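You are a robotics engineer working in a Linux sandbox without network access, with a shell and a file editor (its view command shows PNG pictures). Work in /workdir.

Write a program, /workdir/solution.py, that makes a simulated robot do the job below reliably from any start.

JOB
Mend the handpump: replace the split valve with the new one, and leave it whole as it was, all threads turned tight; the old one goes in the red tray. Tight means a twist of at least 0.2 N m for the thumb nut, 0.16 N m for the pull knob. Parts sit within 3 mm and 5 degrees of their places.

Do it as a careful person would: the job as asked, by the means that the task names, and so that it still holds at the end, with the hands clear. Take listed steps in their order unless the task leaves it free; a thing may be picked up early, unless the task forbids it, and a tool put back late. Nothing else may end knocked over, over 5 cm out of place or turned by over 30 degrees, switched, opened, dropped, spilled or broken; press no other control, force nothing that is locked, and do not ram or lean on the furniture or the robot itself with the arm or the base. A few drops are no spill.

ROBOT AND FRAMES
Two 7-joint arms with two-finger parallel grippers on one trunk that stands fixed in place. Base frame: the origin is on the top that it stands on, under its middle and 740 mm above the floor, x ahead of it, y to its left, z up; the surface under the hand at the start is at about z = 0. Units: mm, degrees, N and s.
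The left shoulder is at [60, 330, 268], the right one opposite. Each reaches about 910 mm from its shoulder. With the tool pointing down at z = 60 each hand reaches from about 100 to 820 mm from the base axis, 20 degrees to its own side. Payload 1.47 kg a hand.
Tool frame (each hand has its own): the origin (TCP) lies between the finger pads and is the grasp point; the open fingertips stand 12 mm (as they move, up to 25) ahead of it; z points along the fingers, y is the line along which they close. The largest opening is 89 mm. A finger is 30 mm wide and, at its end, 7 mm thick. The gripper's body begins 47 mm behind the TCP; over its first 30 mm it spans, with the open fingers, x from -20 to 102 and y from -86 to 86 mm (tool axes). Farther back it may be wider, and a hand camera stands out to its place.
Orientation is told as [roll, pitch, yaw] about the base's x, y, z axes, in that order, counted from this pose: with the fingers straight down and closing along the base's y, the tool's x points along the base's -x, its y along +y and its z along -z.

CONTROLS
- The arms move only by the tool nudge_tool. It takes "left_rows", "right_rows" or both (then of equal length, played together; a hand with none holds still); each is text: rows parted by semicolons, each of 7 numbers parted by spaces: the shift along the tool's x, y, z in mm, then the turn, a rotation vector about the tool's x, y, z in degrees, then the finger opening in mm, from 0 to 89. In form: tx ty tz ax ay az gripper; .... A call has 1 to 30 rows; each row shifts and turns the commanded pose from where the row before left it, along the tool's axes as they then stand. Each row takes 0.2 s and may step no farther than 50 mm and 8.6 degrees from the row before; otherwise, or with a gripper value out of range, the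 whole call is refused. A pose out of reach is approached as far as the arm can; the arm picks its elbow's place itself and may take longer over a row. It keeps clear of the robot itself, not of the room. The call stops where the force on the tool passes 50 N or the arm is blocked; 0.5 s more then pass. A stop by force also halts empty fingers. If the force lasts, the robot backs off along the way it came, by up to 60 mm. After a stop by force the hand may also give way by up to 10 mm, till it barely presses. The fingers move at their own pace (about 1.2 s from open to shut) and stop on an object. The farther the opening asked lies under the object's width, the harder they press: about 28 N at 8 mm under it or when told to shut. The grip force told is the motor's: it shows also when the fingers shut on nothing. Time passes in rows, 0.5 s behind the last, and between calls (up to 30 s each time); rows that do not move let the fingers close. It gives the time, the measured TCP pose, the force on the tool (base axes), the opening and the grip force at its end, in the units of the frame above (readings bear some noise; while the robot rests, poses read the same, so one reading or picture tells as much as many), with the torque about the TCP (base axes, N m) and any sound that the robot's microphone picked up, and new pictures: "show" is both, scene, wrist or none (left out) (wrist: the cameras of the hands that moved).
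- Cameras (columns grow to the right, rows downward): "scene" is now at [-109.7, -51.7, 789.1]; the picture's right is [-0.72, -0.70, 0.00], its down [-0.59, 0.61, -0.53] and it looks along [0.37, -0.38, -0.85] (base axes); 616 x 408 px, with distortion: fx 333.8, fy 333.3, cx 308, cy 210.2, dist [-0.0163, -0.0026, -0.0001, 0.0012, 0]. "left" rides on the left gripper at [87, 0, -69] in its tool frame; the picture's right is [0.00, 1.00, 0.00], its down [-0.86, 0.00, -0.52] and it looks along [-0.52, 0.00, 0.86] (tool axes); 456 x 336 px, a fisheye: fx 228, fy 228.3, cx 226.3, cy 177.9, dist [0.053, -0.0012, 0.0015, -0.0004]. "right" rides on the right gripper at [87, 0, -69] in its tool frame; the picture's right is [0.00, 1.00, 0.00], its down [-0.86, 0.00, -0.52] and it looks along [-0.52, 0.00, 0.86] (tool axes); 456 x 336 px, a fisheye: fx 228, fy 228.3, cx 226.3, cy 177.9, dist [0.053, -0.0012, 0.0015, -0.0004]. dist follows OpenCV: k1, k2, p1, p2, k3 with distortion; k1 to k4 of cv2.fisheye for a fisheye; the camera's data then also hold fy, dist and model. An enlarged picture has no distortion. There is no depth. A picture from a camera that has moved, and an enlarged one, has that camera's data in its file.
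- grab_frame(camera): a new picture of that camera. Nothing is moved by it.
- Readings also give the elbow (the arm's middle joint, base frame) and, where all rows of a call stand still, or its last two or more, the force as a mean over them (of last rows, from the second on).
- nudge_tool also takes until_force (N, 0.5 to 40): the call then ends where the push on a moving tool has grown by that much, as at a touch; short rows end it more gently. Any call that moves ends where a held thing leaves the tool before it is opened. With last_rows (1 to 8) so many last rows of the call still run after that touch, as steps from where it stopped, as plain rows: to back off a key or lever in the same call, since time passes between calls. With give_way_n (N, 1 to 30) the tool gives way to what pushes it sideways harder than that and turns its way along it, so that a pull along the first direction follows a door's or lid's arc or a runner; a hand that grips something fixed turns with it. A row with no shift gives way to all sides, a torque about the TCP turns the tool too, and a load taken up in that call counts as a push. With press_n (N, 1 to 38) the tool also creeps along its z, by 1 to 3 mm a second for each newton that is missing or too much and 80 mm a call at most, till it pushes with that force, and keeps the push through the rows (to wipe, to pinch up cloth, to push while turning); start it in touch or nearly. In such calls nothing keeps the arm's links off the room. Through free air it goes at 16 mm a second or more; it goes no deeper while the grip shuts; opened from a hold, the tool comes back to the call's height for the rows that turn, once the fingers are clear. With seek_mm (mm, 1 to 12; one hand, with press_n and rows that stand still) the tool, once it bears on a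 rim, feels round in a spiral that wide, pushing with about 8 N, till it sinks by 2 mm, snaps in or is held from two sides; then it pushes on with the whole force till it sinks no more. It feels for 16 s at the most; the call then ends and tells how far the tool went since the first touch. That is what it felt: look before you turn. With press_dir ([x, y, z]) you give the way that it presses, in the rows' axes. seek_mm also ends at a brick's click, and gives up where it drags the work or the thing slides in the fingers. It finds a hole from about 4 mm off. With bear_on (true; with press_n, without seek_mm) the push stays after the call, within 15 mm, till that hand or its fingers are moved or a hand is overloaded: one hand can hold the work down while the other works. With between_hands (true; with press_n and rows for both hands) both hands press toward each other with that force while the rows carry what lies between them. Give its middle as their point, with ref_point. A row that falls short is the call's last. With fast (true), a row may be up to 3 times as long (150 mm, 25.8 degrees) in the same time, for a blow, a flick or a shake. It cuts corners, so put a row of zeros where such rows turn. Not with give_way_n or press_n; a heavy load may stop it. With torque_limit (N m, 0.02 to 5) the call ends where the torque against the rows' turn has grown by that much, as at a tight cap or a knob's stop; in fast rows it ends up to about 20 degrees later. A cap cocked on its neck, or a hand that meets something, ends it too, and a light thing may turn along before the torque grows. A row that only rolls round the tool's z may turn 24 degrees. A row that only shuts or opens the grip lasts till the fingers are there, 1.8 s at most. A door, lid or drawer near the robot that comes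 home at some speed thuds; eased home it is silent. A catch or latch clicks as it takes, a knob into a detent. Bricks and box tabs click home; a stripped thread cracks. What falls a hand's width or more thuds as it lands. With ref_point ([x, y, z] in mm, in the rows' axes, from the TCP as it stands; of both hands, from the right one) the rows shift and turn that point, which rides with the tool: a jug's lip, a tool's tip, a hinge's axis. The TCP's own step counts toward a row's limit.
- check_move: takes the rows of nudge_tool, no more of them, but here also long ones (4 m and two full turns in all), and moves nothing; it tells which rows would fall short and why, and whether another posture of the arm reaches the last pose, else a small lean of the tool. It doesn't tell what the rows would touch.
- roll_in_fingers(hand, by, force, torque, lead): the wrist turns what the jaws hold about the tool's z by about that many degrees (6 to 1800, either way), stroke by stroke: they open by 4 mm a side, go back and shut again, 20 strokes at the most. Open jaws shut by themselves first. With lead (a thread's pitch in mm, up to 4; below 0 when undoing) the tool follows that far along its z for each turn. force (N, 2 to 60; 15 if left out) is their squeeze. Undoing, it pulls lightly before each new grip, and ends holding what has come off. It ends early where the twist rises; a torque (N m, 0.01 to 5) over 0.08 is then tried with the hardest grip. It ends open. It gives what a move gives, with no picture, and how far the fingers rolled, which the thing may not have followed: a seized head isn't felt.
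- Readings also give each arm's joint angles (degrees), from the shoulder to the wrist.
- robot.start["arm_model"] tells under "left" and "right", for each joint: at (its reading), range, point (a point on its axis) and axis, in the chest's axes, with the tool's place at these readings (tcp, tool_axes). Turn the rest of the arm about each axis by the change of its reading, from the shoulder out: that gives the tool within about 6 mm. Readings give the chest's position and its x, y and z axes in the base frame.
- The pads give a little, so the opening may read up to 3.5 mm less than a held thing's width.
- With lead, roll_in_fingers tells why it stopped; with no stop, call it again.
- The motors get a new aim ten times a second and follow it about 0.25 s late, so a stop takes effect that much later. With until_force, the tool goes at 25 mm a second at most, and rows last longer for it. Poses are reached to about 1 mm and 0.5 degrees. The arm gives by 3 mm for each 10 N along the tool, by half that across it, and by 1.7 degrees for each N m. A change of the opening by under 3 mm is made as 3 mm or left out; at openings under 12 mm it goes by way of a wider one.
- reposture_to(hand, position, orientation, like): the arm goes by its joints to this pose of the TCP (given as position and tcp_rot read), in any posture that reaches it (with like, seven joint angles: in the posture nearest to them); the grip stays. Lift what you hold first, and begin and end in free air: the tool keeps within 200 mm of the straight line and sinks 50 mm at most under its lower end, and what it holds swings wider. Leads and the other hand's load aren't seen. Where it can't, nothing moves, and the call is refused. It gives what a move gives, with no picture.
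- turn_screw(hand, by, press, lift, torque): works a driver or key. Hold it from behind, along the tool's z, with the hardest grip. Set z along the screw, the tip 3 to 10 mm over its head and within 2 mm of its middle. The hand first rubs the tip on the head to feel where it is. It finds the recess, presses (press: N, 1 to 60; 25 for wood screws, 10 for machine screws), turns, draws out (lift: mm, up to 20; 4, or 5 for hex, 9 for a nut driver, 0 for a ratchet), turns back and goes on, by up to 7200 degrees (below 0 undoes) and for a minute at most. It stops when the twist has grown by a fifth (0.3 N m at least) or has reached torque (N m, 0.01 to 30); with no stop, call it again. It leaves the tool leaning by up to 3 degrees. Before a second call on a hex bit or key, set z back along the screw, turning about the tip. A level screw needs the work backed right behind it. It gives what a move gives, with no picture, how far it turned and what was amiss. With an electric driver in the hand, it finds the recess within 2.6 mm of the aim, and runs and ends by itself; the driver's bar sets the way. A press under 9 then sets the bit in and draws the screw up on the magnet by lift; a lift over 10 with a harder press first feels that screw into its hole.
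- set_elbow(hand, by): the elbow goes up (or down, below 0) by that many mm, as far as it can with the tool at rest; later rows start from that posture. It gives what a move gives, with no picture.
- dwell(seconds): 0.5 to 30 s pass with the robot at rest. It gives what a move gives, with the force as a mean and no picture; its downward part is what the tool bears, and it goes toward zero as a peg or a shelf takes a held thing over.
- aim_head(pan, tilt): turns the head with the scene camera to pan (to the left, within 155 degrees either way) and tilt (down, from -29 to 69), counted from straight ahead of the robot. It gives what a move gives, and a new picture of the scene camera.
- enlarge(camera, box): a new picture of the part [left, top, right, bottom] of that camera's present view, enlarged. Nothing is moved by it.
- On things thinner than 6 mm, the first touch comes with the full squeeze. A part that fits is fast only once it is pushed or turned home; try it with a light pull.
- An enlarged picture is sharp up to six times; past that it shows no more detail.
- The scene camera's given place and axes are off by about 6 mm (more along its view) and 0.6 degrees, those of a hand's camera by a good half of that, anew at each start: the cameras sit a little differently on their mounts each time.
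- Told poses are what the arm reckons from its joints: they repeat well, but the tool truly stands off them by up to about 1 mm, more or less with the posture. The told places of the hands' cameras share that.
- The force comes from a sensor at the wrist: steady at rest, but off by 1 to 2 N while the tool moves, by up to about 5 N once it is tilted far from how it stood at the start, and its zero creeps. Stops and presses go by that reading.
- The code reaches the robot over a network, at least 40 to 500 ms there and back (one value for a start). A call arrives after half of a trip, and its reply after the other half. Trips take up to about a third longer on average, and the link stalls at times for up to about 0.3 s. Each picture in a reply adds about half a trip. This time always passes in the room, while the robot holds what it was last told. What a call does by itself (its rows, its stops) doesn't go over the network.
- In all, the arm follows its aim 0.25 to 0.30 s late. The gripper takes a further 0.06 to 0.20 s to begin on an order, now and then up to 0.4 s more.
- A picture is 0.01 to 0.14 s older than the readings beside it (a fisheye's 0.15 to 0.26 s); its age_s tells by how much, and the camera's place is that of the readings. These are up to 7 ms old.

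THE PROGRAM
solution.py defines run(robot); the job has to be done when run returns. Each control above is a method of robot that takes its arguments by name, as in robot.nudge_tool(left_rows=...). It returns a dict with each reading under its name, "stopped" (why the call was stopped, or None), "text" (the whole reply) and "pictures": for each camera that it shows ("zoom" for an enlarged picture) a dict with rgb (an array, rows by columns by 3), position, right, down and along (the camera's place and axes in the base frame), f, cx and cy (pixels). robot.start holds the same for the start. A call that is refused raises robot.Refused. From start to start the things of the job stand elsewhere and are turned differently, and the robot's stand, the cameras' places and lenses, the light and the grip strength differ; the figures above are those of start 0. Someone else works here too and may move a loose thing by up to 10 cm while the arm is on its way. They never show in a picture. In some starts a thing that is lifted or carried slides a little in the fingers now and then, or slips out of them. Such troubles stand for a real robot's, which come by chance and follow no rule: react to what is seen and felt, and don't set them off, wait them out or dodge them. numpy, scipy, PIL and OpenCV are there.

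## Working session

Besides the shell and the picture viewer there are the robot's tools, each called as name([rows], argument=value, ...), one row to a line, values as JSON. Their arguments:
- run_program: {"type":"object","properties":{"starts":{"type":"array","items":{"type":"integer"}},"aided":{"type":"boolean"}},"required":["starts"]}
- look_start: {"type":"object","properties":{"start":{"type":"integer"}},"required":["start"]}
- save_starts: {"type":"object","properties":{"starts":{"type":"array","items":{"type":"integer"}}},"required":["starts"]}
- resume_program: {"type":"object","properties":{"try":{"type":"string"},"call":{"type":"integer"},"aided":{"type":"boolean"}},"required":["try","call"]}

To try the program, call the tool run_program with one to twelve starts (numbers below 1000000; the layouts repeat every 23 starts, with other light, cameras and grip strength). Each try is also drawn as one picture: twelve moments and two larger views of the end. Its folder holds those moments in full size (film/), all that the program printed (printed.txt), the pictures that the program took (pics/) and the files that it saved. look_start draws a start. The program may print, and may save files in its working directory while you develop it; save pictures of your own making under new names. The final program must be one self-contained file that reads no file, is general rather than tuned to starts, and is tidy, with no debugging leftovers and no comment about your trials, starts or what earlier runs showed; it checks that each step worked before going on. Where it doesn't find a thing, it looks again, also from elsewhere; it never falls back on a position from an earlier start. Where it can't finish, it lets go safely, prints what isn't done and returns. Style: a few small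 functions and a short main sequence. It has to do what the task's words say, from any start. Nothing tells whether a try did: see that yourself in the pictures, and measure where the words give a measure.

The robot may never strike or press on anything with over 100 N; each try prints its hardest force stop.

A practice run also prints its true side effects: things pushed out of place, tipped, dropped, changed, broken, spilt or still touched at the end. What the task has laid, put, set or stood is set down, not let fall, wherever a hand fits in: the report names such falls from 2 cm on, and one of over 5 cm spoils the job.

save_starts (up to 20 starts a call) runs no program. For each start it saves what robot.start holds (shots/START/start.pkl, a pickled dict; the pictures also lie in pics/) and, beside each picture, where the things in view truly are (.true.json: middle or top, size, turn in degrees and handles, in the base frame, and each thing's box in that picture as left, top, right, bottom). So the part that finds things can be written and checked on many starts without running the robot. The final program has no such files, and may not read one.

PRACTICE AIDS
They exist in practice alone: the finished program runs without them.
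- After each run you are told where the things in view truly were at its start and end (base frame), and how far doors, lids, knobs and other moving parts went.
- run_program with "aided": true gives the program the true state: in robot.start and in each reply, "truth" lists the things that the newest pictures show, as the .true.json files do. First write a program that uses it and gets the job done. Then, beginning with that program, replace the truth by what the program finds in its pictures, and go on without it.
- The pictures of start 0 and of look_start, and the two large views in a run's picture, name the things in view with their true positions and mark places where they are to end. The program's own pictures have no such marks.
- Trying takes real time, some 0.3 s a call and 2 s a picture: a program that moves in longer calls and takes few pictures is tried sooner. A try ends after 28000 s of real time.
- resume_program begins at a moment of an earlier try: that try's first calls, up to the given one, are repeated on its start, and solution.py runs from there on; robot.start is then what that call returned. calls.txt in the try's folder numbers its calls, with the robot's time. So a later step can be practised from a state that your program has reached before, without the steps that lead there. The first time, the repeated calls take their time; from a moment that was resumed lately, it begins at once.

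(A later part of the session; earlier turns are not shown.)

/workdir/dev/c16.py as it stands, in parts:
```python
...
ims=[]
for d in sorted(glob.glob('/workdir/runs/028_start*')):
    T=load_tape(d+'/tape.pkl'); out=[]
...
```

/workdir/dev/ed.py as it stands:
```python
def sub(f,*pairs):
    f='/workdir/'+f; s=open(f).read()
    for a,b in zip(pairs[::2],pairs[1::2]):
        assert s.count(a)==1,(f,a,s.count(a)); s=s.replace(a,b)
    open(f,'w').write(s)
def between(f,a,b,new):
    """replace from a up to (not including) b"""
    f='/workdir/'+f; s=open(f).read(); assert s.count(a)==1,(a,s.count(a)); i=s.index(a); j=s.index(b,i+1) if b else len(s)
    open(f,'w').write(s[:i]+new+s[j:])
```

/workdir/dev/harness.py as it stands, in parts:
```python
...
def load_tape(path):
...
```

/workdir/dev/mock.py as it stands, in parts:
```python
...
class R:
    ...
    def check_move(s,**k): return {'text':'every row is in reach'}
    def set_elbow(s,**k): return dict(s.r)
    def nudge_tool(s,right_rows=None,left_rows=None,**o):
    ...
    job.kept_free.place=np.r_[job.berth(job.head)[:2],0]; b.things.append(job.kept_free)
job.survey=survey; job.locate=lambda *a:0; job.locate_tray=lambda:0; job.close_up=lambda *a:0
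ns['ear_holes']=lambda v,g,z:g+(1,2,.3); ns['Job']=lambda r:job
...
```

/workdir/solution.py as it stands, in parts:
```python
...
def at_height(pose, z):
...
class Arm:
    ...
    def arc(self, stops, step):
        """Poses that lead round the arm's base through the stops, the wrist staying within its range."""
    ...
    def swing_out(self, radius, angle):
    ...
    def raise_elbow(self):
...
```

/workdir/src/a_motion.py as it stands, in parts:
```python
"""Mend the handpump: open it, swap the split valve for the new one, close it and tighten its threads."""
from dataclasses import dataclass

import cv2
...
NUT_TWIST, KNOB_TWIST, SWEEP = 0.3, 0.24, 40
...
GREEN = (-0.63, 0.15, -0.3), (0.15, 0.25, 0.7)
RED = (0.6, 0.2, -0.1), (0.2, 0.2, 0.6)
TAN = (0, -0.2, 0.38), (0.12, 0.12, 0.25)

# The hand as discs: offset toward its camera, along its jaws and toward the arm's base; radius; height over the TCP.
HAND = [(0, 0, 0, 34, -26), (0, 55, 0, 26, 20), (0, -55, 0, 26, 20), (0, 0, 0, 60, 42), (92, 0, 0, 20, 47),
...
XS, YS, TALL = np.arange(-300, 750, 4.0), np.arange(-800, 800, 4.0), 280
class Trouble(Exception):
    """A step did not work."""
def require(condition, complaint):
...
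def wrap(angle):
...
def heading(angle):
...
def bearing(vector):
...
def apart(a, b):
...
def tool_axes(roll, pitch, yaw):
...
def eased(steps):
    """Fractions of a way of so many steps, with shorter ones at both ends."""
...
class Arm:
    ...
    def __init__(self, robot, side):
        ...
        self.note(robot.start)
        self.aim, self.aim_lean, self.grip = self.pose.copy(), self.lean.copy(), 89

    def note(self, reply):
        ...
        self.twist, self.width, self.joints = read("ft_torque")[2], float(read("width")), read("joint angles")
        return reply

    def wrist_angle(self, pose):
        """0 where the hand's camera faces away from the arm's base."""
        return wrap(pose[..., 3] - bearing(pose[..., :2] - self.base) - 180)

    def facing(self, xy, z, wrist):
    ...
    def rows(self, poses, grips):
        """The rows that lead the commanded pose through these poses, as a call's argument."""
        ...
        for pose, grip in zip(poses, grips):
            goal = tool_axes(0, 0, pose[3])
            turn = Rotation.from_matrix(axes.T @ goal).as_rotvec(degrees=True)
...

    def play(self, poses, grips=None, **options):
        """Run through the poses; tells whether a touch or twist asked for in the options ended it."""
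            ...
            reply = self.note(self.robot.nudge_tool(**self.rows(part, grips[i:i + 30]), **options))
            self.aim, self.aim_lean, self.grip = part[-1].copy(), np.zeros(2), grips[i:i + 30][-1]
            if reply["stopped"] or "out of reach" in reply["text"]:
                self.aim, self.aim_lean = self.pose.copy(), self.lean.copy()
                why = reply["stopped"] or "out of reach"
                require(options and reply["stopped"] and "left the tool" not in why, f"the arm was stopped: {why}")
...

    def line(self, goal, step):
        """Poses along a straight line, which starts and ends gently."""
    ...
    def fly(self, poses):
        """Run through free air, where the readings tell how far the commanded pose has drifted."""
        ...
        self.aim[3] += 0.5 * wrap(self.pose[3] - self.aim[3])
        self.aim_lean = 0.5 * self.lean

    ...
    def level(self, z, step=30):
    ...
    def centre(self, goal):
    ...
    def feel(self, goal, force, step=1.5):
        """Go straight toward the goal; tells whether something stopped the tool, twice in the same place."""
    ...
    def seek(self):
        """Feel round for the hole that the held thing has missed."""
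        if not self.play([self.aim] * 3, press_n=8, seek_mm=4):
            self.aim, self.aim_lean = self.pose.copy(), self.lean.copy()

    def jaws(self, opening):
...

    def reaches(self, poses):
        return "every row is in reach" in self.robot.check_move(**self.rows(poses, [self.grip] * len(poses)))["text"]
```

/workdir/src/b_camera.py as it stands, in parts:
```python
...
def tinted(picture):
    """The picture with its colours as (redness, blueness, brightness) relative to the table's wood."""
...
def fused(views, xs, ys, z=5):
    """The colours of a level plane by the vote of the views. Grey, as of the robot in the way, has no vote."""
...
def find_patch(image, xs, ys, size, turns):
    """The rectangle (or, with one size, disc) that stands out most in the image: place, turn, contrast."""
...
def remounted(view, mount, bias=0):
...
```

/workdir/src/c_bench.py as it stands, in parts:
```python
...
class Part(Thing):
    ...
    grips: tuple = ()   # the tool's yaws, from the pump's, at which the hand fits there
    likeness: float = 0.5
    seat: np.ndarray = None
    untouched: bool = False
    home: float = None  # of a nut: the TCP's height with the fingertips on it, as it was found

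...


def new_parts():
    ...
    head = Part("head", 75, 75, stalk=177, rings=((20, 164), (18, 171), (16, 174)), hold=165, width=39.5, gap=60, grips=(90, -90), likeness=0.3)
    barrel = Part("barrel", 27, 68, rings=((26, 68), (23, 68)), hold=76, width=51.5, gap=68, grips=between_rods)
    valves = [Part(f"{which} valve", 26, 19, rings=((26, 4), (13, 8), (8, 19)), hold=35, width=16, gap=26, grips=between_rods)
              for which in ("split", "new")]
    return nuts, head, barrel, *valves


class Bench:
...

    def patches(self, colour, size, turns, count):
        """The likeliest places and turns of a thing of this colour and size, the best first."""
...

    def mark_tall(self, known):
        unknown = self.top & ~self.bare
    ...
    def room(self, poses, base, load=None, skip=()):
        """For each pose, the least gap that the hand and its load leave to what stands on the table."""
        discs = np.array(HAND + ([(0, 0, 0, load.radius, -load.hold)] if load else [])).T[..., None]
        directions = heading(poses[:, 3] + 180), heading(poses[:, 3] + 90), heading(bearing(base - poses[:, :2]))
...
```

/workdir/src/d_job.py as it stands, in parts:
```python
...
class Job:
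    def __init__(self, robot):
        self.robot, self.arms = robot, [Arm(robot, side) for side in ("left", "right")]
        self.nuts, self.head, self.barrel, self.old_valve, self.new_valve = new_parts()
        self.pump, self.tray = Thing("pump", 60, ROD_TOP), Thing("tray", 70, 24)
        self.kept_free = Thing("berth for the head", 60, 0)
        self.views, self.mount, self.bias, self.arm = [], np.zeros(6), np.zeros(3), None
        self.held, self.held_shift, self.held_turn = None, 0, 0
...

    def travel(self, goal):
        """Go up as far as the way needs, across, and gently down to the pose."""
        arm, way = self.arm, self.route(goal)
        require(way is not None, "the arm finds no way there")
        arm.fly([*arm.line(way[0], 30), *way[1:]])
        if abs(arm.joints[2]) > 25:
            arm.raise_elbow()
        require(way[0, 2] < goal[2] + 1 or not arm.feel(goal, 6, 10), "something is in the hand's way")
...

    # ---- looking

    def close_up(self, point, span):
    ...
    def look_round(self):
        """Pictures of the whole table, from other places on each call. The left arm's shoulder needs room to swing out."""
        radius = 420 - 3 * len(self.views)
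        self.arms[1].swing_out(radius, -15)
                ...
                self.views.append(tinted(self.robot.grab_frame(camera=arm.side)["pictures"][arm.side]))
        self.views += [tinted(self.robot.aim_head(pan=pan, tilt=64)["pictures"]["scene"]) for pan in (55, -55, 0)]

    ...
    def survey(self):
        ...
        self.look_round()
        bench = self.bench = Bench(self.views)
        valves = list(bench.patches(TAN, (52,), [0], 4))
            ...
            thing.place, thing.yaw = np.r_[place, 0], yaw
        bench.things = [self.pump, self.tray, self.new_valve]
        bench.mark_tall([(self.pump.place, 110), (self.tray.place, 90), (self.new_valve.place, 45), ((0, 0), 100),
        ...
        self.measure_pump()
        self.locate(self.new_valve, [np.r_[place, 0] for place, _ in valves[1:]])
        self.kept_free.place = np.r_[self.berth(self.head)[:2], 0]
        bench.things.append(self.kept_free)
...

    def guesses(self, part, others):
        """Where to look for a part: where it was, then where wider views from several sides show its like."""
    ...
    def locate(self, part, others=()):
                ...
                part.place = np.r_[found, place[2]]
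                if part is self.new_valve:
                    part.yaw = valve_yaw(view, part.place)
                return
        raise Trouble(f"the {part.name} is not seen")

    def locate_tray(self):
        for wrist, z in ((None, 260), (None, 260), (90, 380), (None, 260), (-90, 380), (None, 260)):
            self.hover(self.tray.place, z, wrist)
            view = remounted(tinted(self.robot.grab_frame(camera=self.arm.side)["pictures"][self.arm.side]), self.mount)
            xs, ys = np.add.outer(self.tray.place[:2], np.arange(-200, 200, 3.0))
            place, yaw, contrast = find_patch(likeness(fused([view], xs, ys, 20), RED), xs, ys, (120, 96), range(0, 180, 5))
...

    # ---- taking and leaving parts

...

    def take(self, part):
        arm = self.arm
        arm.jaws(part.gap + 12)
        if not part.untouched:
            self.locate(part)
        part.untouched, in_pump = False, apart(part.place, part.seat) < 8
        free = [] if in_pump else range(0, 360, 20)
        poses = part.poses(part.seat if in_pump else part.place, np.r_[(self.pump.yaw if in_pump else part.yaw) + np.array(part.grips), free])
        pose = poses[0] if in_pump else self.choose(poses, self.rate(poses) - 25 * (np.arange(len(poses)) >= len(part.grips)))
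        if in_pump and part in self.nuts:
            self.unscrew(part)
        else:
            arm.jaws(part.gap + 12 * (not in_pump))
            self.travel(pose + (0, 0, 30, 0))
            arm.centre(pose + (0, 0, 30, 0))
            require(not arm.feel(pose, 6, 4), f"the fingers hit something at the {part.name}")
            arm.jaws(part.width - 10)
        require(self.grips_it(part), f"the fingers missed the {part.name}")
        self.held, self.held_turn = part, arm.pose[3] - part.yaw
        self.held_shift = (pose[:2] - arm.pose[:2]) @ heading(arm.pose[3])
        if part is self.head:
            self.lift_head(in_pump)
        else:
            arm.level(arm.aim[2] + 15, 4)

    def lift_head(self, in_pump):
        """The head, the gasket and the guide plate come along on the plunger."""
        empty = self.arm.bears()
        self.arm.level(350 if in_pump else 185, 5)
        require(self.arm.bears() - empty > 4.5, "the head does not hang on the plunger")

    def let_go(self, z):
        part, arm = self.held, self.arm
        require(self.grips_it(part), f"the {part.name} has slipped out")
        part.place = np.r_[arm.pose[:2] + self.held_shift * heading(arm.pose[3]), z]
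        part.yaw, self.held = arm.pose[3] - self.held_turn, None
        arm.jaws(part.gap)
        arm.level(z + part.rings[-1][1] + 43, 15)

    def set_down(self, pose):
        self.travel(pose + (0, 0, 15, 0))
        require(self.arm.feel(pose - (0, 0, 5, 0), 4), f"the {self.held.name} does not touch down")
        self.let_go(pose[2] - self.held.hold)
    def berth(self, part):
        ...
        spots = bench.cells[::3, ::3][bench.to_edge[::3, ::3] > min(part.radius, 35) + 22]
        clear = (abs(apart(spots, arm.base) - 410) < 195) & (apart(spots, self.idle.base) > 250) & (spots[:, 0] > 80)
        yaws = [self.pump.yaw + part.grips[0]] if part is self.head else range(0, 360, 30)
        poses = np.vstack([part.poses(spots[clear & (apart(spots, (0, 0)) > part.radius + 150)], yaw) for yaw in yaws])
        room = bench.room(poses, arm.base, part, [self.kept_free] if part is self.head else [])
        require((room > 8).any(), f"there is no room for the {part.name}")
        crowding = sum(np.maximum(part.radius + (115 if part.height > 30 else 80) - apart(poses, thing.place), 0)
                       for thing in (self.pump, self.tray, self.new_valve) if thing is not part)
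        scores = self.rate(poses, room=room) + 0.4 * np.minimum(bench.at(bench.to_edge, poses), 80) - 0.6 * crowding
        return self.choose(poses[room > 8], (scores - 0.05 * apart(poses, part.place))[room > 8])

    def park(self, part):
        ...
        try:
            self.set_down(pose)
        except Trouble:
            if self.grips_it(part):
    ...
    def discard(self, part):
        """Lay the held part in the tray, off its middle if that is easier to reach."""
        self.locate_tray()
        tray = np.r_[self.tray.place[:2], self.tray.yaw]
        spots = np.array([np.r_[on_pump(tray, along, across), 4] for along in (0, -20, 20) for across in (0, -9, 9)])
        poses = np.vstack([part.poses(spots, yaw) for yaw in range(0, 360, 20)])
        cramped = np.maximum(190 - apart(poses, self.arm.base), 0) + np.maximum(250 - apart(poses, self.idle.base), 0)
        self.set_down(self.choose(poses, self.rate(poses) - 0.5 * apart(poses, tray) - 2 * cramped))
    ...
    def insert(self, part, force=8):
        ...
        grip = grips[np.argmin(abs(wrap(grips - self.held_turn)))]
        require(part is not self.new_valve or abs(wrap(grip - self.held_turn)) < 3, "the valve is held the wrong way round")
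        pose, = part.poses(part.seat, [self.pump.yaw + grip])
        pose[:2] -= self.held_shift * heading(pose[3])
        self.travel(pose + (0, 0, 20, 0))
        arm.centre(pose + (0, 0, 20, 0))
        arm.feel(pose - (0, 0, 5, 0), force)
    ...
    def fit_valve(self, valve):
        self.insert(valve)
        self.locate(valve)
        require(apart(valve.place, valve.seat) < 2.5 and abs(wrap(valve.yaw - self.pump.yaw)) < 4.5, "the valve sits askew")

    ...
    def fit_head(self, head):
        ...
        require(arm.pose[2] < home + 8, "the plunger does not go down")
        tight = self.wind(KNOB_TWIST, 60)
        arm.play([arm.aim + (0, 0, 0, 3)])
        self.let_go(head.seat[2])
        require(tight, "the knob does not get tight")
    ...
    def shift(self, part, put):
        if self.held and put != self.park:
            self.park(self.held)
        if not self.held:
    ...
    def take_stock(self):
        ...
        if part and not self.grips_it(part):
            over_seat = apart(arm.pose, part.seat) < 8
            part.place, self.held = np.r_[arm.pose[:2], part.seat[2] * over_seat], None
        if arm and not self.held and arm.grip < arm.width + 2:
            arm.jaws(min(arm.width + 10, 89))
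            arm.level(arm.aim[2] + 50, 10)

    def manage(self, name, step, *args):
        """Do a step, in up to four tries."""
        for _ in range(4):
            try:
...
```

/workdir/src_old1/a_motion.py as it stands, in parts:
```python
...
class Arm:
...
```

View /workdir/view/a.png

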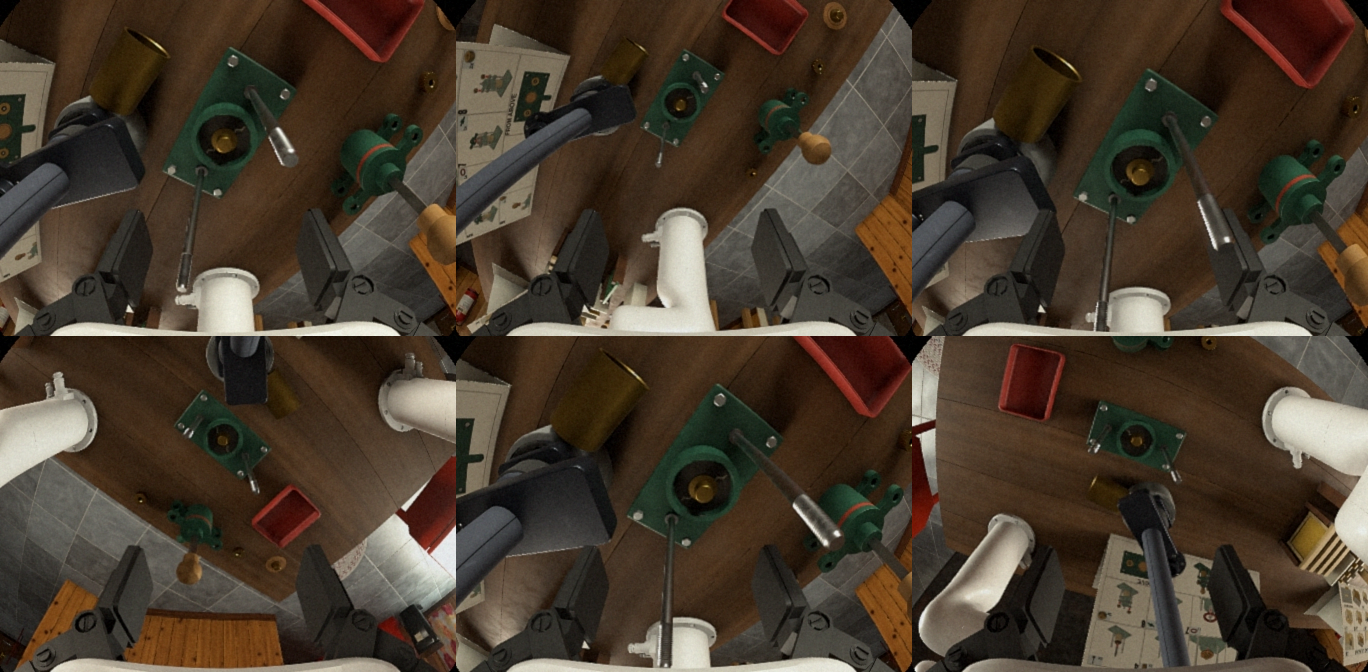

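```bash
cd /workdir; rm -rf dev/src_028; cp -r src dev/src_028; cat > dev/e1.py <<'E'
from ed import *
sub('src/a_motion.py',
"from dataclasses import dataclass\n","from contextlib import suppress\nfrom dataclasses import dataclass\n",
"TAN = (0, -0.2, 0.38), (0.12, 0.12, 0.25)\n","TAN = (0, -0.2, 0.38), (0.12, 0.12, 0.25)\nBRASS = (0.05, -0.75, -0.45), (0.2, 0.3, 0.7)\n",
"GIVE = ","TIPPED_HAND = [(-40, 50, 0, 40, -15), (-40, -50, 0, 40, -15), (-110, 0, 0, 55, -15), (-200, 0, 0, 55, 30), (-270, 0, 0, 60, 70)]\nGIVE = ",
'''        self.aim, self.aim_lean, self.grip = self.pose.copy(), self.lean.copy(), 89
''','''        self.sync()
        self.grip, self.pitch = 89, 0
''',
'''        return reply

''','''        return reply

    def sync(self):
        self.aim, self.aim_lean = self.pose.copy(), self.lean.copy()

''',
"goal = tool_axes(0, 0, pose[3])","goal = tool_axes(0, self.pitch, pose[3])",
'''part[-1].copy(), np.zeros(2), grips[i:i + 30][-1]
            if reply["stopped"] or "out of reach" in reply["text"]:
                self.aim, self.aim_lean = self.pose.copy(), self.lean.copy()
''','''part[-1].copy(), np.r_[0, self.pitch], grips[i:i + 30][-1]
            if reply["stopped"] or "out of reach" in reply["text"] or np.linalg.norm(self.pose[:3] - self.aim[:3]) > 8:
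                self.sync()
''',
"self.aim_lean = 0.5 * self.lean","self.aim_lean = 0.5 * (self.aim_lean + self.lean)",
'''        if not self.play([self.aim] * 3, press_n=8, seek_mm=4):
            self.aim, self.aim_lean = self.pose.copy(), self.lean.copy()
''','''        self.note(self.robot.nudge_tool(**self.rows([self.aim] * 3, [self.grip] * 3), press_n=8, seek_mm=4))
        self.sync()

    def tip(self, pitch):
        """Tip the tool about the line of its jaws, camera up; it stays so in the moves that follow."""
        for self.pitch in np.linspace(self.lean[1], pitch, 11)[1:]:
            self.play([self.aim])
''',
'''    def reaches(self''','''    def tuck_elbow(self):
        """Close to its base the arm gets low only with the elbow swung to its left."""
        if self.joints[2] > -10:
            like = self.joints + (self.joints[2] + 30) * np.array([0.6, 0, -1, 0, -1, 0, 0.6])
            self.note(self.robot.reposture_to(hand=self.side, position=self.aim[:3].tolist(),
                                              orientation=[0, 0, float(wrap(self.aim[3]))], like=like.tolist()))

    def reaches(self''')
sub('src/c_bench.py',
"    likeness: float = 0.5\n","    likeness: float = 0.5\n    sweeps: tuple = ()  # further discs that must stay free while it is held\n",
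'''gap=68, grips=between_rods)
''','''gap=68, grips=between_rods,
                  likeness=0.65)
    fallen = Part("fallen barrel", 43, 52, hold=40, width=51.5, gap=77, grips=(0, 180), sweeps=TIPPED_HAND)
''',
"return nuts, head, barrel, *valves","return nuts, head, barrel, fallen, *valves",
"[(0, 0, 0, load.radius, -load.hold)] if load","[(0, 0, 0, load.radius, -load.hold), *load.sweeps] if load")
between('src/c_bench.py','    def patches(','    def mark_tall','''    def find(self, colour, size, turns, weight=1):
        """The likeliest place and turn of a thing of this colour and size."""
        near_wood = 4 * ndimage.distance_transform_edt(~self.bare) < size[-1] / 2 + 20
        place, turn, _ = find_patch(likeness(self.colours, colour) * self.top * near_wood * weight, XS, YS, size, turns)
        return np.r_[place, 0], turn

''')
J='src/d_job.py'
sub(J,
"self.nuts, self.head, self.barrel, self.old_valve, self.new_valve = new_parts()","self.nuts, self.head, self.barrel, self.fallen, self.old_valve, self.new_valve = new_parts()",
"self.views, self.mount, self.bias, self.arm = [], np.zeros(6), np.zeros(3), None","self.views, self.false_valves, self.mount, self.bias, self.arm = [], [], np.zeros(6), np.zeros(3), None",
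'''        if abs(arm.joints[2]) > 25:
''','''        if apart(goal, arm.base) < 230 and goal[2] < 150:
            arm.tuck_elbow()
        elif abs(arm.joints[2]) > 25:
''',
"radius = 420 - 3 * len(self.views)","radius = 420 - len(self.views) % 30 * 4",
'''    # ---- looking
''','''    def porch(self, pose):
        """A low way for the barrel from a pose in the pump to beside it, along the line of the jaws; none if there is no room."""
        for length in (160, -160):
            way = pose + np.outer(length * eased(8), np.r_[heading(pose[3] + 90), 0, 0])
            free = self.bench.room(way, self.arm.base, self.held, [self.pump, self.old_valve, self.new_valve]).min() > 14
            if free and self.bench.at(self.bench.to_edge, way[-1:]) > 30 and apart(way[-1], self.arm.base) > 230:
                if self.route(way[-1], *way[::-1]) is not None:
                    return way
        return []

    # ---- looking
''')
between(J,'        bench = self.bench = Bench','        bench.things = [','''        bench = self.bench = Bench(self.views[-20:])
        self.pump.place, self.pump.yaw = bench.find(GREEN, (165, 88), range(0, 180, 5))
        self.tray.place, self.tray.yaw = bench.find(RED, (120, 96), range(0, 180, 5))
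        likely = np.prod([np.exp(-(apart(bench.cells, self.pump.place) / 600) ** 2),
                          *(apart(bench.cells, place) > 40 for place in self.false_valves)], 0)
        self.new_valve.place, _ = bench.find(TAN, (52,), [0], likely)
''')
sub(J,'''        self.locate(self.new_valve, [np.r_[place, 0] for place, _ in valves[1:]])
''','''        if not self.finds(self.new_valve):
            self.false_valves.append(self.new_valve.place)
            raise Trouble("the new valve is not seen")
''')
between(J,'    def guesses(','    # ---- taking and leaving','''    def sights(self, part, place):
        """Look for a part at a place from close by, and note just where it is if it is there."""
        with suppress(Trouble):
            require(self.bench.at(self.bench.to_tall, place[None]) > 15, "something tall stands there")
            if apart(place, part.seat) < 30:
                place = part.seat
                self.travel(part.poses(place + (0, 0, 70), [self.pump.yaw + part.grips[0]])[0])
            else:
                self.hover(place, place[2] + part.hold + 70)
            view = self.close_up(place + (0, 0, part.rings[0][1]), part.rings[0][0] + 22)
            found, score = find_rings(view, place, [(radius, place[2] + z) for radius, z in part.rings], 12, 0.4)
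            if score > part.likeness:
                part.place = np.r_[found, place[2]]
                if part is self.new_valve:
                    part.yaw = valve_yaw(view, part.place)
                return True
        return False

    def guesses(self, part):
        """Where to look for a part: where it was, then where wider views from several sides show its like."""
        last, tried = part.place, [thing.place for thing in self.bench.things if isinstance(thing, Part) and thing is not part]
        yield last
        for wrist in (0, 100, -100):
            with suppress(Trouble):
                self.hover(last, 340, wrist)
                view = self.close_up(np.r_[last[:2], part.rings[0][1]], 170)
                tried.append(np.r_[find_rings(view, last, part.rings, 150, 1.2, tried)[0], 0])
                yield tried[-1]

    def finds(self, part):
        return any(self.sights(part, place) for place in self.guesses(part))

    def locate(self, thing, colour, size):
        """Look for an oblong thing by its colour, round where it was, till it is seen from right above."""
        for wrist, z in ((None, 260), (None, 260), (90, 380), (None, 260), (-90, 380), (None, 260)):
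            self.hover(thing.place, z, wrist)
            view = remounted(tinted(self.robot.grab_frame(camera=self.arm.side)["pictures"][self.arm.side]), self.mount)
            xs, ys = np.add.outer(thing.place[:2], np.arange(-z, z, 3.0) * 0.8)
            image = likeness(fused([view], xs, ys, 22), colour)
            place, yaw, contrast = find_patch(image, xs, ys, size, range(0, 180, 5))
            near = apart(place, thing.place) < 20
            if contrast > 0.25:
                thing.place, thing.yaw = np.r_[place, 0], yaw
                if near:
                    return
        raise Trouble(f"the {thing.name} is not seen")

''')
between(J,'    def take(self','    def lift_head','''    def take(self, part):
        self.arm.jaws(part.gap + 12)
        if not part.untouched and not self.finds(part):
            require(part is self.barrel, f"the {part.name} is not seen")
            self.recover_barrel()
        part.untouched, in_pump = False, apart(part.place, part.seat) < 8
        if in_pump and part in self.nuts:
            self.unscrew(part)
        elif in_pump:
            self.grasp(part, part.poses(part.seat, [self.pump.yaw + part.grips[0]])[0], part.gap)
        else:
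            self.grasp(part, self.grip_pose(part, range(0, 360, 20)), part.gap + 12)
        self.hold(part, part.seat if in_pump else part.place)
        if part is self.head:
            self.lift_head(in_pump)
        else:
            self.arm.level(self.arm.aim[2] + 28, 6)
        if in_pump and part is self.barrel:
            self.arm.play([self.arm.aim, *self.porch(self.arm.aim)])

    def grip_pose(self, part, other_yaws=()):
        """How to take a part from the table: as it goes into the pump if possible, and off its middle close to the arm's base."""
        poses = part.poses(part.place, np.r_[part.yaw + np.array(part.grips), other_yaws])
        outward = heading(bearing(part.place[:2] - self.arm.base)) * np.clip(184 - apart(part.place, self.arm.base), 0, 10)
        poses[:, :2] += heading(poses[:, 3]) * (heading(poses[:, 3]) @ outward)[:, None]
        return self.choose(poses, self.rate(poses) - 25 * (np.arange(len(poses)) >= len(part.grips)))

    def grasp(self, part, pose, opening):
        arm = self.arm
        arm.jaws(opening)
        self.travel(pose + (0, 0, 30, 0))
        arm.centre(pose + (0, 0, 30, 0))
        arm.feel(pose, 6, 4)
        require(arm.pose[2] < pose[2] + 8, f"the fingers hit something at the {part.name}")
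        arm.jaws(part.width - 10)

    def hold(self, part, place):
        """Note how the part at this place sits in the fingers."""
        require(self.grips_it(part), f"the fingers missed the {part.name}")
        self.held, self.held_turn = part, self.arm.pose[3] - part.yaw
        self.held_shift = (place[:2] - self.arm.pose[:2]) @ heading(self.arm.pose[3])

    def recover_barrel(self):
        """Find the barrel by its colour; if it lies on its side, take it round its middle and stand it up."""
        barrel, fallen = self.barrel, self.fallen
        fallen.place = barrel.place
        self.locate(fallen, BRASS, (68, 52))
        barrel.place = fallen.place
        if not self.sights(barrel, fallen.place):
            self.grasp(fallen, self.grip_pose(fallen), 89)
            self.hold(fallen, fallen.place)
            self.park(fallen)
            require(self.finds(barrel), "the barrel does not stand up")

    def stand_up(self, pose):
        """Tip the fallen barrel till it rests steeply on the rim of one end, and let it settle."""
        arm = self.arm
        self.travel(pose + (0, 0, 50, 0))
        arm.tip(65)
        require(arm.feel(pose - (0, 0, 5, 0), 3), "the barrel does not touch down")
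        self.held, self.barrel.place = None, np.r_[arm.pose[:2], 0]
        arm.jaws(89)
        arm.fly(arm.line(arm.aim + np.r_[50 * heading(pose[3]), 100, 0], 20))
        arm.tip(0)

''')
sub(J,'''        require(self.arm.feel(pose - (0, 0, 5, 0), 4), f"the {self.held.name}''','''        require(self.arm.feel(pose - (0, 0, 12, 0), 4), f"the {self.held.name}''',
"(abs(apart(spots, arm.base) - 410) < 195)","(abs(apart(spots, arm.base) - 410) < 195)",
'''        room = bench.room(poses, arm.base, part, [self.kept_free] if part is self.head else [])
''','''        if part is self.fallen:
            behind = poses[:, :2] + 200 * heading(poses[:, 3])
            robot_gap = np.min([apart(behind, place) for place in ((0, 0), arm.base, self.idle.base)], 0)
            poses = poses[(abs(abs(arm.wrist_angle(poses)) - 90) < 20) & (robot_gap > 220)]
        room = bench.room(poses, arm.base, part, [self.kept_free] if part is self.head else [self.barrel] if part is self.fallen else [])
''',
'''        scores = self.rate(poses, room=room) + 0.4 * np.minimum(bench.at(bench.to_edge, poses), 80) - 0.6 * crowding
        return self.choose(poses[room > 8], (scores - 0.05 * apart(poses, part.place))[room > 8])
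''','''        crowding += np.maximum(250 - apart(poses, arm.base), 0)
        scores = self.rate(poses, room=room) + 0.4 * np.minimum(bench.at(bench.to_edge, poses), 80) - 0.6 * crowding
        return self.choose(poses[room > 8], (scores - 0.05 * apart(poses, arm.pose))[room > 8])
''',
"            self.set_down(pose)\n        except","            (self.stand_up if part is self.fallen else self.set_down)(pose)\n        except",
'''        self.locate_tray()
        tray =''','''        self.locate(self.tray, RED, (120, 96))
        tray =''',
'''        self.locate_tray()
        require(apart(part.place, self.tray''','''        self.locate(self.tray, RED, (120, 96))
        require(apart(part.place, self.tray''',
"np.maximum(190 - apart(poses, self.arm.base), 0)","np.maximum(205 - apart(poses, self.arm.base), 0)",
'''        require(part is not self.new_valve or abs(wrap(grip - self.held_turn)) < 3, "the valve is held the wrong way round")
        pose, = part.poses(part.seat, [self.pump.yaw + grip])
        pose[:2] -= self.held_shift * heading(pose[3])
        self.travel(pose + (0, 0, 20, 0))
''','''        if part is self.new_valve:
            require(abs(wrap(grip - self.held_turn)) < 5, "the valve is held the wrong way round")
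            grip = self.held_turn
        require(abs(self.held_shift) < 4, f"the {part.name} is held off its middle")
        pose, = part.poses(part.seat, [self.pump.yaw + grip])
        pose[:2] -= self.held_shift * heading(pose[3])
        way = [pose + (0, 0, 28, 0), *(self.porch(pose + (0, 0, 28, 0)) if part is self.barrel else [])][::-1]
        self.travel(way[0])
        arm.play(way)
''',
'''        self.locate(valve)
        require(apart(valve.place, valve.seat)''','''        require(self.finds(valve), "the valve is not seen")
        require(apart(valve.place, valve.seat)''',
'''        tight = self.wind(KNOB_TWIST, 60)
        arm.play([arm.aim + (0, 0, 0, 3)])
''','''        unwound, tight = arm.aim.copy(), self.wind(KNOB_TWIST, 60)
        arm.play([arm.aim + (0, 0, 0, min(wrap(unwound[3] - arm.aim[3]), 8))])
''',
"        if self.held and put != self.park:\n","        if self.held and (self.held is not part or put not in (self.park, self.discard)):\n",
'''            over_seat = apart(arm.pose, part.seat) < 8
''','''            part = self.barrel if part is self.fallen else part
            over_seat = apart(arm.pose, part.seat) < 8
''',
'''            arm.level(arm.aim[2] + 50, 10)
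''','''            arm.level(arm.aim[2] + 50, 10)
        if arm and arm.pitch:
            arm.level(200, 10)
            arm.tip(0)
''',
'''"""Do a step, in up to four tries."""
        for _ in range(4):''','''"""Do a step, in up to eight tries."""
        for _ in range(8):''')
E
cd dev; python3 e1.py; cat c15.py | head -40; sed -n 1,200p c12.py | head -30
```

```text
from data import *
globals().update(ns)
import pickle,types
B=pickle.load(open('/workdir/dev/benches.pkl','rb'))
start=load_tape('/workdir/runs/027_start6/tape.pkl')[0][2]
ims=[]
for s in range(23):
    job=Job(types.SimpleNamespace(start=start)); b=job.bench=Bench.__new__(Bench); b.__dict__.update(B[s]); b.cells=plane(XS,YS,0); T=b.T
    for th,n in ((job.pump,'pull knob'),(job.tray,'red tray'),(job.new_valve,'new valve')): th.place=np.r_[T[n]['centre'][:2],0]; th.yaw=T[n]['yaw']
    job.pump.yaw=T['guide plate']['yaw']
    b.things=[job.pump,job.tray,job.new_valve]
    job.idle=max(job.arms,key=lambda arm:min(apart(t.place,arm.base) for t in b.things)); job.arm,=(a for a in job.arms if a is not job.idle)
    job.set_seats(np.r_[job.pump.place[:2],job.pump.yaw]); job.route=lambda *a:1
    for p in (*job.nuts,job.head,job.barrel,job.old_valve,job.new_valve): job.check_grips(p)
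    for p in (*job.nuts,job.head,job.barrel,job.old_valve): p.place=p.seat.copy(); b.things.append(p)
    C=b.colours; im=np.clip(np.exp(np.dstack([C[...,1]-.4,0*C[...,0],C[...,0]+.35])+C[...,2:])*90,0,255); im[~b.top]*=.3; im[b.to_tall==0]=(0,155,0); im=np.ascontiguousarray(im.astype(np.uint8))
    out=[]; job.kept_free.place=np.r_[job.berth(job.head)[:2],0]; b.things.append(job.kept_free)
    for p in (*job.nuts,job.head,job.barrel):
        job.held=p; job.arm.pose=p.poses(p.seat,[job.pump.yaw+p.grips[0]])[0]
        q=job.berth(p)
        out.append((round(float(b.room(q[None],job.arm.base,p,[job.kept_free])[0])),round(float(b.at(b.to_edge,q[None])[0])),round(float(job.arm.wrist_angle(q)))))
        p.place=np.r_[q[:2],0]; cv2.circle(im,(int((q[1]-YS[0])/4),int((q[0]-XS[0])/4)),int(p.radius/4),(255,255,255),1)
    job.held=None
    later=[]
    for p,pl,yaws in ((job.old_valve,job.old_valve.seat,job.pump.yaw+np.array(job.old_valve.grips[:1])),(job.old_valve,job.tray.place+(0,0,4),np.arange(0,360,20)),(job.new_valve,job.new_valve.place,job.new_valve.yaw+np.array(job.new_valve.grips)),(job.new_valve,job.new_valve.seat,job.pump.yaw+np.array(job.new_valve.grips))):
        ps=p.poses(pl,yaws); skip=[t for t in b.things if apart(t.place,pl)<t.radius]
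        r=b.room(ps,job.arm.base,None,skip); later.append(round(float(r[np.argmax(job.rate(ps))])) if len(later)<3 else round(float(r.min())))
    print(s,job.arm.side,out,later)
    ims.append(cv2.putText(np.ascontiguousarray(im[::-1,::-1]),str(s),(3,24),0,.9,(255,255,255),2))
ims.append(ims[0]*0)
cv2.imwrite('../view/a.png',np.vstack([np.hstack(ims[i:i+4]) for i in range(0,24,4)]))
from data import *
globals().update(ns)
ims=[]
for s in range(23):
    V,T=survey(s)
    W=[tinted(v) for v in V[:3] if v['kind']=='left']+[tinted(v) for v in V[3:4]+V[6:13]]
    b=Bench(W)
    P,Tr,N=[np.array(T[k]['centre'][:2]) for k in('pull knob','red tray','new valve')]
    b.mark_tall([(P,110),(Tr,90),(N,45),((60,330),100),((60,-330),100),((0,0),100)])
    angles=np.linspace(-20,90,12); clear=b.at(b.to_tall,np.array([60,330])+100*heading(angles-90))
    print(s,[round(float(apart(p,N))) for p,_ in b.patches(TAN,(52,),[0],3)],round(apart(next(b.patches(GREEN,(165,88),range(0,180,5),1))[0],P)),round(apart(next(b.patches(RED,(120,96),range(0,180,5),1))[0],Tr)),np.round(clear).astype(int))
    C=b.colours
    im=np.clip(np.exp(np.dstack([C[...,1]-.4,0*C[...,0],C[...,0]+.35])+C[...,2:])*90,0,255); im[~b.bare]=im[~b.bare]*.8+(60,0,0); im[~b.top]*=.3; im[b.to_tall==0]=(0,255,0)
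    ims.append(cv2.putText(np.ascontiguousarray(im[::-1,::-1]).astype(np.uint8),str(s),(3,14),0,.5,(255,255,255)))
ims.append(ims[0]*0)
cv2.imwrite('../view/a.png',cv2.resize(np.vstack([np.hstack(ims[i:i+4]) for i in range(0,24,4)]),None,fx=.7,fy=.7,interpolation=cv2.INTER_AREA))
```

```bash
cd /workdir; cat > dev/e2.py <<'E'
from ed import *
J='src/d_job.py'
sub(J,
"if self.route(way[-1], *way[::-1]) is not None:","if self.route(way[-1], pose) is not None:",
'''    def travel(self, goal):
        """Go up as far as the way needs, across, and gently down to the pose."""
        arm, way = self.arm, self.route(goal)
''','''    def travel(self, goal, *beyond):
        """Go up as far as the way needs, across, and gently down to the pose, with the elbow set for what comes next."""
        arm, way = self.arm, self.route(goal, *beyond)
''',
"if apart(goal, arm.base) < 230 and goal[2] < 150:","if any(apart(pose, arm.base) < 230 and pose[2] < 150 for pose in (goal, *beyond)):",
"        self.travel(way[0])\n","        self.travel(way[0], way[-1])\n",
"z + part.rings[-1][1] + 43","z + max(part.height, part.stalk) + 43")
E
cd dev; python3 e2.py; cd ..; cat > dev/x1.py <<'E'
def run(robot):
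    job=Job(robot); L,R=job.arms
    R.swing_out(420,-15); R.swing_out(360,-90); R.raise_elbow()
    L.swing_out(420,-50); L.raise_elbow()
    def ask(arm,pose):
        way=arm.arc([at_height(pose,360)],35)
        t=robot.check_move(**arm.rows([*way[:-1:len(way)//25+1],way[-1],pose],[33]*40))['text']
        if 'every row' in t: return 'ok'
        return ('P' if 'another posture' in t else '-')+('o' if 'other arm' in t else 'b' if 'body' in t else 'j')+t.split('short by ')[1].split('.')[0]
    for ang in (-90,-45,0):
        R.swing_out(620,ang); R.raise_elbow(); print('R',ang,np.round(R.joints))
        for tag,p,yaws in (('axis',(64,-177,59),(78,12,192,-102)),('near',(27,-214,178),(5,25,45,65,85,185,205,225,245,265)),('far',(101,-140,178),(5,45,85)),('knob',(64,-177,208),(135,-45)),('top',(64,-177,350),(135,-45))):
            print(' ',tag,[(y,ask(L,np.r_[p,y].astype(float))) for y in yaws])
E
cat src/*.py dev/x1.py > solution.py
```

```text
(no output)
```

resume_program(try="025_start17", call=1)

```text
start 17: the program crashed; ended at 20 s after 6 calls; force stops 0; side effects: none; picture: runs/034_start17/film.png
truly, at the start (base frame, mm): new valve middle [180.0, -224.0, 10.0], turned -152.0 degrees; pump barrel middle [64.0, -177.0, 62.0], turned 45.0 degrees; spout head middle [79.0, -192.0, 111.0], turned 45.0 degrees; red gasket middle [64.0, -177.0, 136.0], turned 45.0 degrees; guide plate middle [64.0, -177.0, 151.0], turned 45.0 degrees; thumb nut middle [27.0, -214.0, 155.0], turned 45.0 degrees; thumb nut middle [100.0, -140.0, 155.0], turned 45.0 degrees; pull knob middle [64.0, -177.0, 197.0], turned 45.0 degrees; red tray top [185.0, -52.0, 4.0], turned 148.0 degrees; red tray middle [185.0, -52.0, 12.0], turned 148.0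 degrees
truly, at the end (base frame, mm): new valve middle [180.0, -224.0, 10.0], turned -152.0 degrees; pump barrel middle [64.0, -177.0, 62.0], turned 45.0 degrees; spout head middle [79.0, -192.0, 111.0], turned 45.0 degrees; red gasket middle [64.0, -177.0, 136.0], turned 45.0 degrees; guide plate middle [64.0, -177.0, 151.0], turned 45.0 degrees; thumb nut middle [27.0, -214.0, 155.0], turned 45.0 degrees; thumb nut middle [100.0, -140.0, 155.0], turned 45.0 degrees; pull knob middle [64.0, -177.0, 197.0], turned 45.0 degrees; red tray top [185.0, -52.0, 4.0], turned 148.0 degrees
Traceback (most recent call last):
  File "solution.py", line 1019, in run
    R.swing_out(620,ang); R.raise_elbow(); print('R',ang,np.round(R.joints))
    ~~~~~~~~~~~^^^^^^^^^
  File "solution.py", line 157, in swing_out
    self.fly(self.arc([self.facing(self.base + radius * heading(angle), 430, 0)], 45))
    ~~~~~~~~^^^^^^^^^^^^^^^^^^^^^^^^^^^^^^^^^^^^^^^^^^^^^^^^^^^^^^^^^^^^^^^^^^^^^^^^^^
  File "solution.py", line 149, in fly
    self.play(poses)
    ~~~~~~~~~^^^^^^^
  File "solution.py", line 125, in play
    require(options and reply["stopped"] and "left the tool" not in why, f"the arm was stopped: {why}")
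    ~~~~~~~^^^^^^^^^^^^^^^^^^^^^^^^^^^^^^^^^^^^^^^^^^^^^^^^^^^^^^^^^^^^^^^^^^^^^^^^^^^^^^^^^^^^^^^^^^^^
  File "solution.py", line 36, in require
    raise Trouble(complaint)
<run_path>.Trouble: the arm was stopped: out of reach
```

```bash
cd /workdir; sed -i 's/R.swing_out(620,ang)/R.swing_out(540,ang)/' dev/x1.py; cat src/*.py dev/x1.py > solution.py
```

```text
(no output)
```

resume_program(try="025_start17", call=1)

```text
start 17: the program ran to its end; ended at 32 s after 74 calls; force stops 0; side effects: none; picture: runs/035_start17/film.png
truly, at the start (base frame, mm): new valve middle [180.0, -224.0, 10.0], turned -152.0 degrees; pump barrel middle [64.0, -177.0, 62.0], turned 45.0 degrees; spout head middle [79.0, -192.0, 111.0], turned 45.0 degrees; red gasket middle [64.0, -177.0, 136.0], turned 45.0 degrees; guide plate middle [64.0, -177.0, 151.0], turned 45.0 degrees; thumb nut middle [27.0, -214.0, 155.0], turned 45.0 degrees; thumb nut middle [100.0, -140.0, 155.0], turned 45.0 degrees; pull knob middle [64.0, -177.0, 197.0], turned 45.0 degrees; red tray top [185.0, -52.0, 4.0], turned 148.0 degrees; red tray middle [185.0, -52.0, 12.0], turned 148.0 degrees
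truly, at the end (base frame, mm): new valve middle [180.0, -224.0, 10.0], turned -152.0 degrees; pump barrel middle [64.0, -177.0, 62.0], turned 45.0 degrees; spout head middle [79.0, -192.0, 111.0], turned 45.0 degrees; red gasket middle [64.0, -177.0, 136.0], turned 45.0 degrees; guide plate middle [64.0, -177.0, 151.0], turned 45.0 degrees; thumb nut middle [27.0, -214.0, 155.0], turned 45.0 degrees; thumb nut middle [100.0, -140.0, 155.0], turned 45.0 degrees; pull knob middle [64.0, -177.0, 197.0], turned 45.0 degrees; red tray top [185.0, -52.0, 4.0], turned 148.0 degrees
R -90 [-70.  21. -29.  58.  10. 103.  -6.]
  axis [(78, '-o171'), (12, 'Po165'), (192, 'Po165'), (-102, 'ok')]
  near [(5, '-o125'), (25, '-o121'), (45, '-o80'), (65, '-o61'), (85, '-o117'), (185, '-o124'), (205, '-o121'), (225, '-o80'), (245, '-o40'), (265, '-o34')]
  far [(5, 'ok'), (45, 'ok'), (85, 'ok')]
  knob [(135, '-o7'), (-45, 'ok')]
  top [(135, 'ok'), (-45, 'ok')]
R -45 [-37.  20. -11.  58.   4. 103.  -2.]
  axis [(78, '-o191'), (12, 'Po296'), (192, 'Po294'), (-102, 'ok')]
  near [(5, '-o16'), (25, '-o24'), (45, '-o35'), (65, '-o8'), (85, '-o121'), (185, '-o17'), (205, '-o17'), (225, '-o8'), (245, '-o6'), (265, '-o121')]
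  far [(5, '-o85'), (45, 'ok'), (85, '-o148')]
  knob [(135, '-o144'), (-45, '-o13')]
  top [(135, 'ok'), (-45, 'ok')]
R 0 [ -8.  19.  11.  58.  -4. 102.   2.]
  axis [(78, '-o5'), (12, '-o9'), (192, '-o7'), (-102, '-o297')]
  near [(5, '-o9'), (25, '-o12'), (45, '-o23'), (65, '-o23'), (85, '-o14'), (185, '-o12'), (205, '-o8'), (225, '-o34'), (245, '-o7'), (265, '-o25')]
  far [(5, '-o179'), (45, '-o68'), (85, '-o181')]
  knob [(135, '-o20'), (-45, '-o7')]
  top [(135, '-o20'), (-45, 'Po7')]
```

```bash
cd /workdir/dev; sed -i 's/job.locate=lambda \*a:0; job.locate_tray=lambda:0;/job.locate=lambda *a:0; job.finds=lambda *a:1;/; s/    def set_elbow(s,\*\*k): return dict(s.r)/    def set_elbow(s,**k): return dict(s.r)\n    reposture_to=set_elbow/' mock.py; python3 mock.py; cat > c17.py <<'E'
from data import *
globals().update(ns)
for d in sorted(glob.glob('/workdir/runs/028_start*')):
    T=load_tape(d+'/tape.pkl'); V=[]; tr={}
    for n,k,r in T[:40]:
        if isinstance(r,dict):
            for t in r.get('truth') or []:
                if 'centre' in t: tr[t['name']]=np.array(t['centre'])
            if n in('grab_frame','aim_head') and len(V)<10: V.append(tinted(list(r['pictures'].values())[0]))
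    b=Bench(V); P,_=b.find(GREEN,(165,88),range(0,180,5)); w=np.exp(-(apart(b.cells,P)/600)**2)
    N,_=b.find(TAN,(52,),[0],w); N2,_=b.find(TAN,(52,),[0],w*(apart(b.cells,N)>40))
    L=likeness(b.colours,TAN)*b.top*(4*ndimage.distance_transform_edt(~b.bare)<46)*w
    s1=find_patch(L,XS,YS,(52,),[0])[2]; s2=find_patch(L*(apart(b.cells,N)>40),XS,YS,(52,),[0])[2]
    print(d[-7:],round(apart(P,tr['pull knob'])),round(apart(N,tr['new valve'])),round(apart(P,tr['new valve'])),round(s1,2),round(s2,2),np.round(N2))
E
python3 c17.py; python3 - <<'E'
import pickle,numpy as np
B=pickle.load(open('/workdir/dev/benches.pkl','rb'))
print([round(float(np.linalg.norm(np.array(B[s]['T']['new valve']['centre'][:2])-B[s]['T']['pull knob']['centre'][:2]))) for s in range(23)])
for s in range(23):
    T=B[s]['T']; print(s,[[round(float(np.hypot(T[n]['centre'][0]-60,T[n]['centre'][1]-y))) for y in (330,-330)] for n in ('pull knob','new valve','red tray')],end='; ')
E
```

```text
The pump is mended.
470 {'first thumb nut': 147.0, 'second thumb nut': 147.0}
start23 4 3 279 0.3 0.1 [-189. -123.    0.]
start24 5 10 163 0.39 0.07 [ 369. -319.    0.]
start25 4 4 131 0.27 0.07 [ 252. -154.    0.]
start26 3 2 333 0.3 0.09 [222. -47.   0.]
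start27 6 6 161 0.23 0.08 [147.  -4.   0.]
start29 4 6 385 0.3 0.05 [-38. 389.   0.]
start34 4 4 299 0.33 0.09 [ -77. -575.    0.]
start36 3 3 208 0.37 0.1 [  39. -524.    0.]
start38 3 2 240 0.35 0.06 [151.  84.   0.]
start41 2 1 306 0.3 0.14 [  33. -530.    0.]
start43 4 6 110 0.39 0.14 [  32. -530.    0.]
start44 2 2 264 0.16 0.12 [241. 498.   0.]
[281, 166, 127, 333, 157, 159, 387, 362, 246, 330, 202, 301, 225, 211, 245, 237, 237, 125, 307, 172, 107, 265, 129]
0 [[548, 171], [828, 240], [809, 351]]; 1 [[634, 195], [782, 314], [827, 236]]; 2 [[323, 379], [450, 297], [503, 168]]; 3 [[372, 304], [468, 559], [350, 482]]; 4 [[634, 195], [774, 181], [812, 346]]; 5 [[548, 171], [693, 218], [887, 280]]; 6 [[436, 224], [494, 503], [350, 401]]; 7 [[548, 171], [897, 357], [738, 238]]; 8 [[634, 195], [871, 265], [834, 336]]; 9 [[548, 171], [878, 283], [701, 226]]; 10 [[634, 195], [822, 217], [904, 438]]; 11 [[372, 304], [453, 529], [309, 471]]; 12 [[323, 379], [453, 214], [524, 151]]; 13 [[365, 306], [297, 495], [214, 456]]; 14 [[634, 195], [879, 314], [757, 162]]; 15 [[436, 224], [456, 359], [291, 493]]; 16 [[634, 195], [856, 240], [973, 386]]; 17 [[507, 153], [567, 160], [402, 305]]; 18 [[365, 306], [289, 593], [225, 459]]; 19 [[436, 224], [341, 367], [494, 462]]; 20 [[365, 306], [405, 336], [203, 473]]; 21 [[323, 379], [501, 171], [518, 209]]; 22 [[365, 306], [327, 411], [162, 529]]; 
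```

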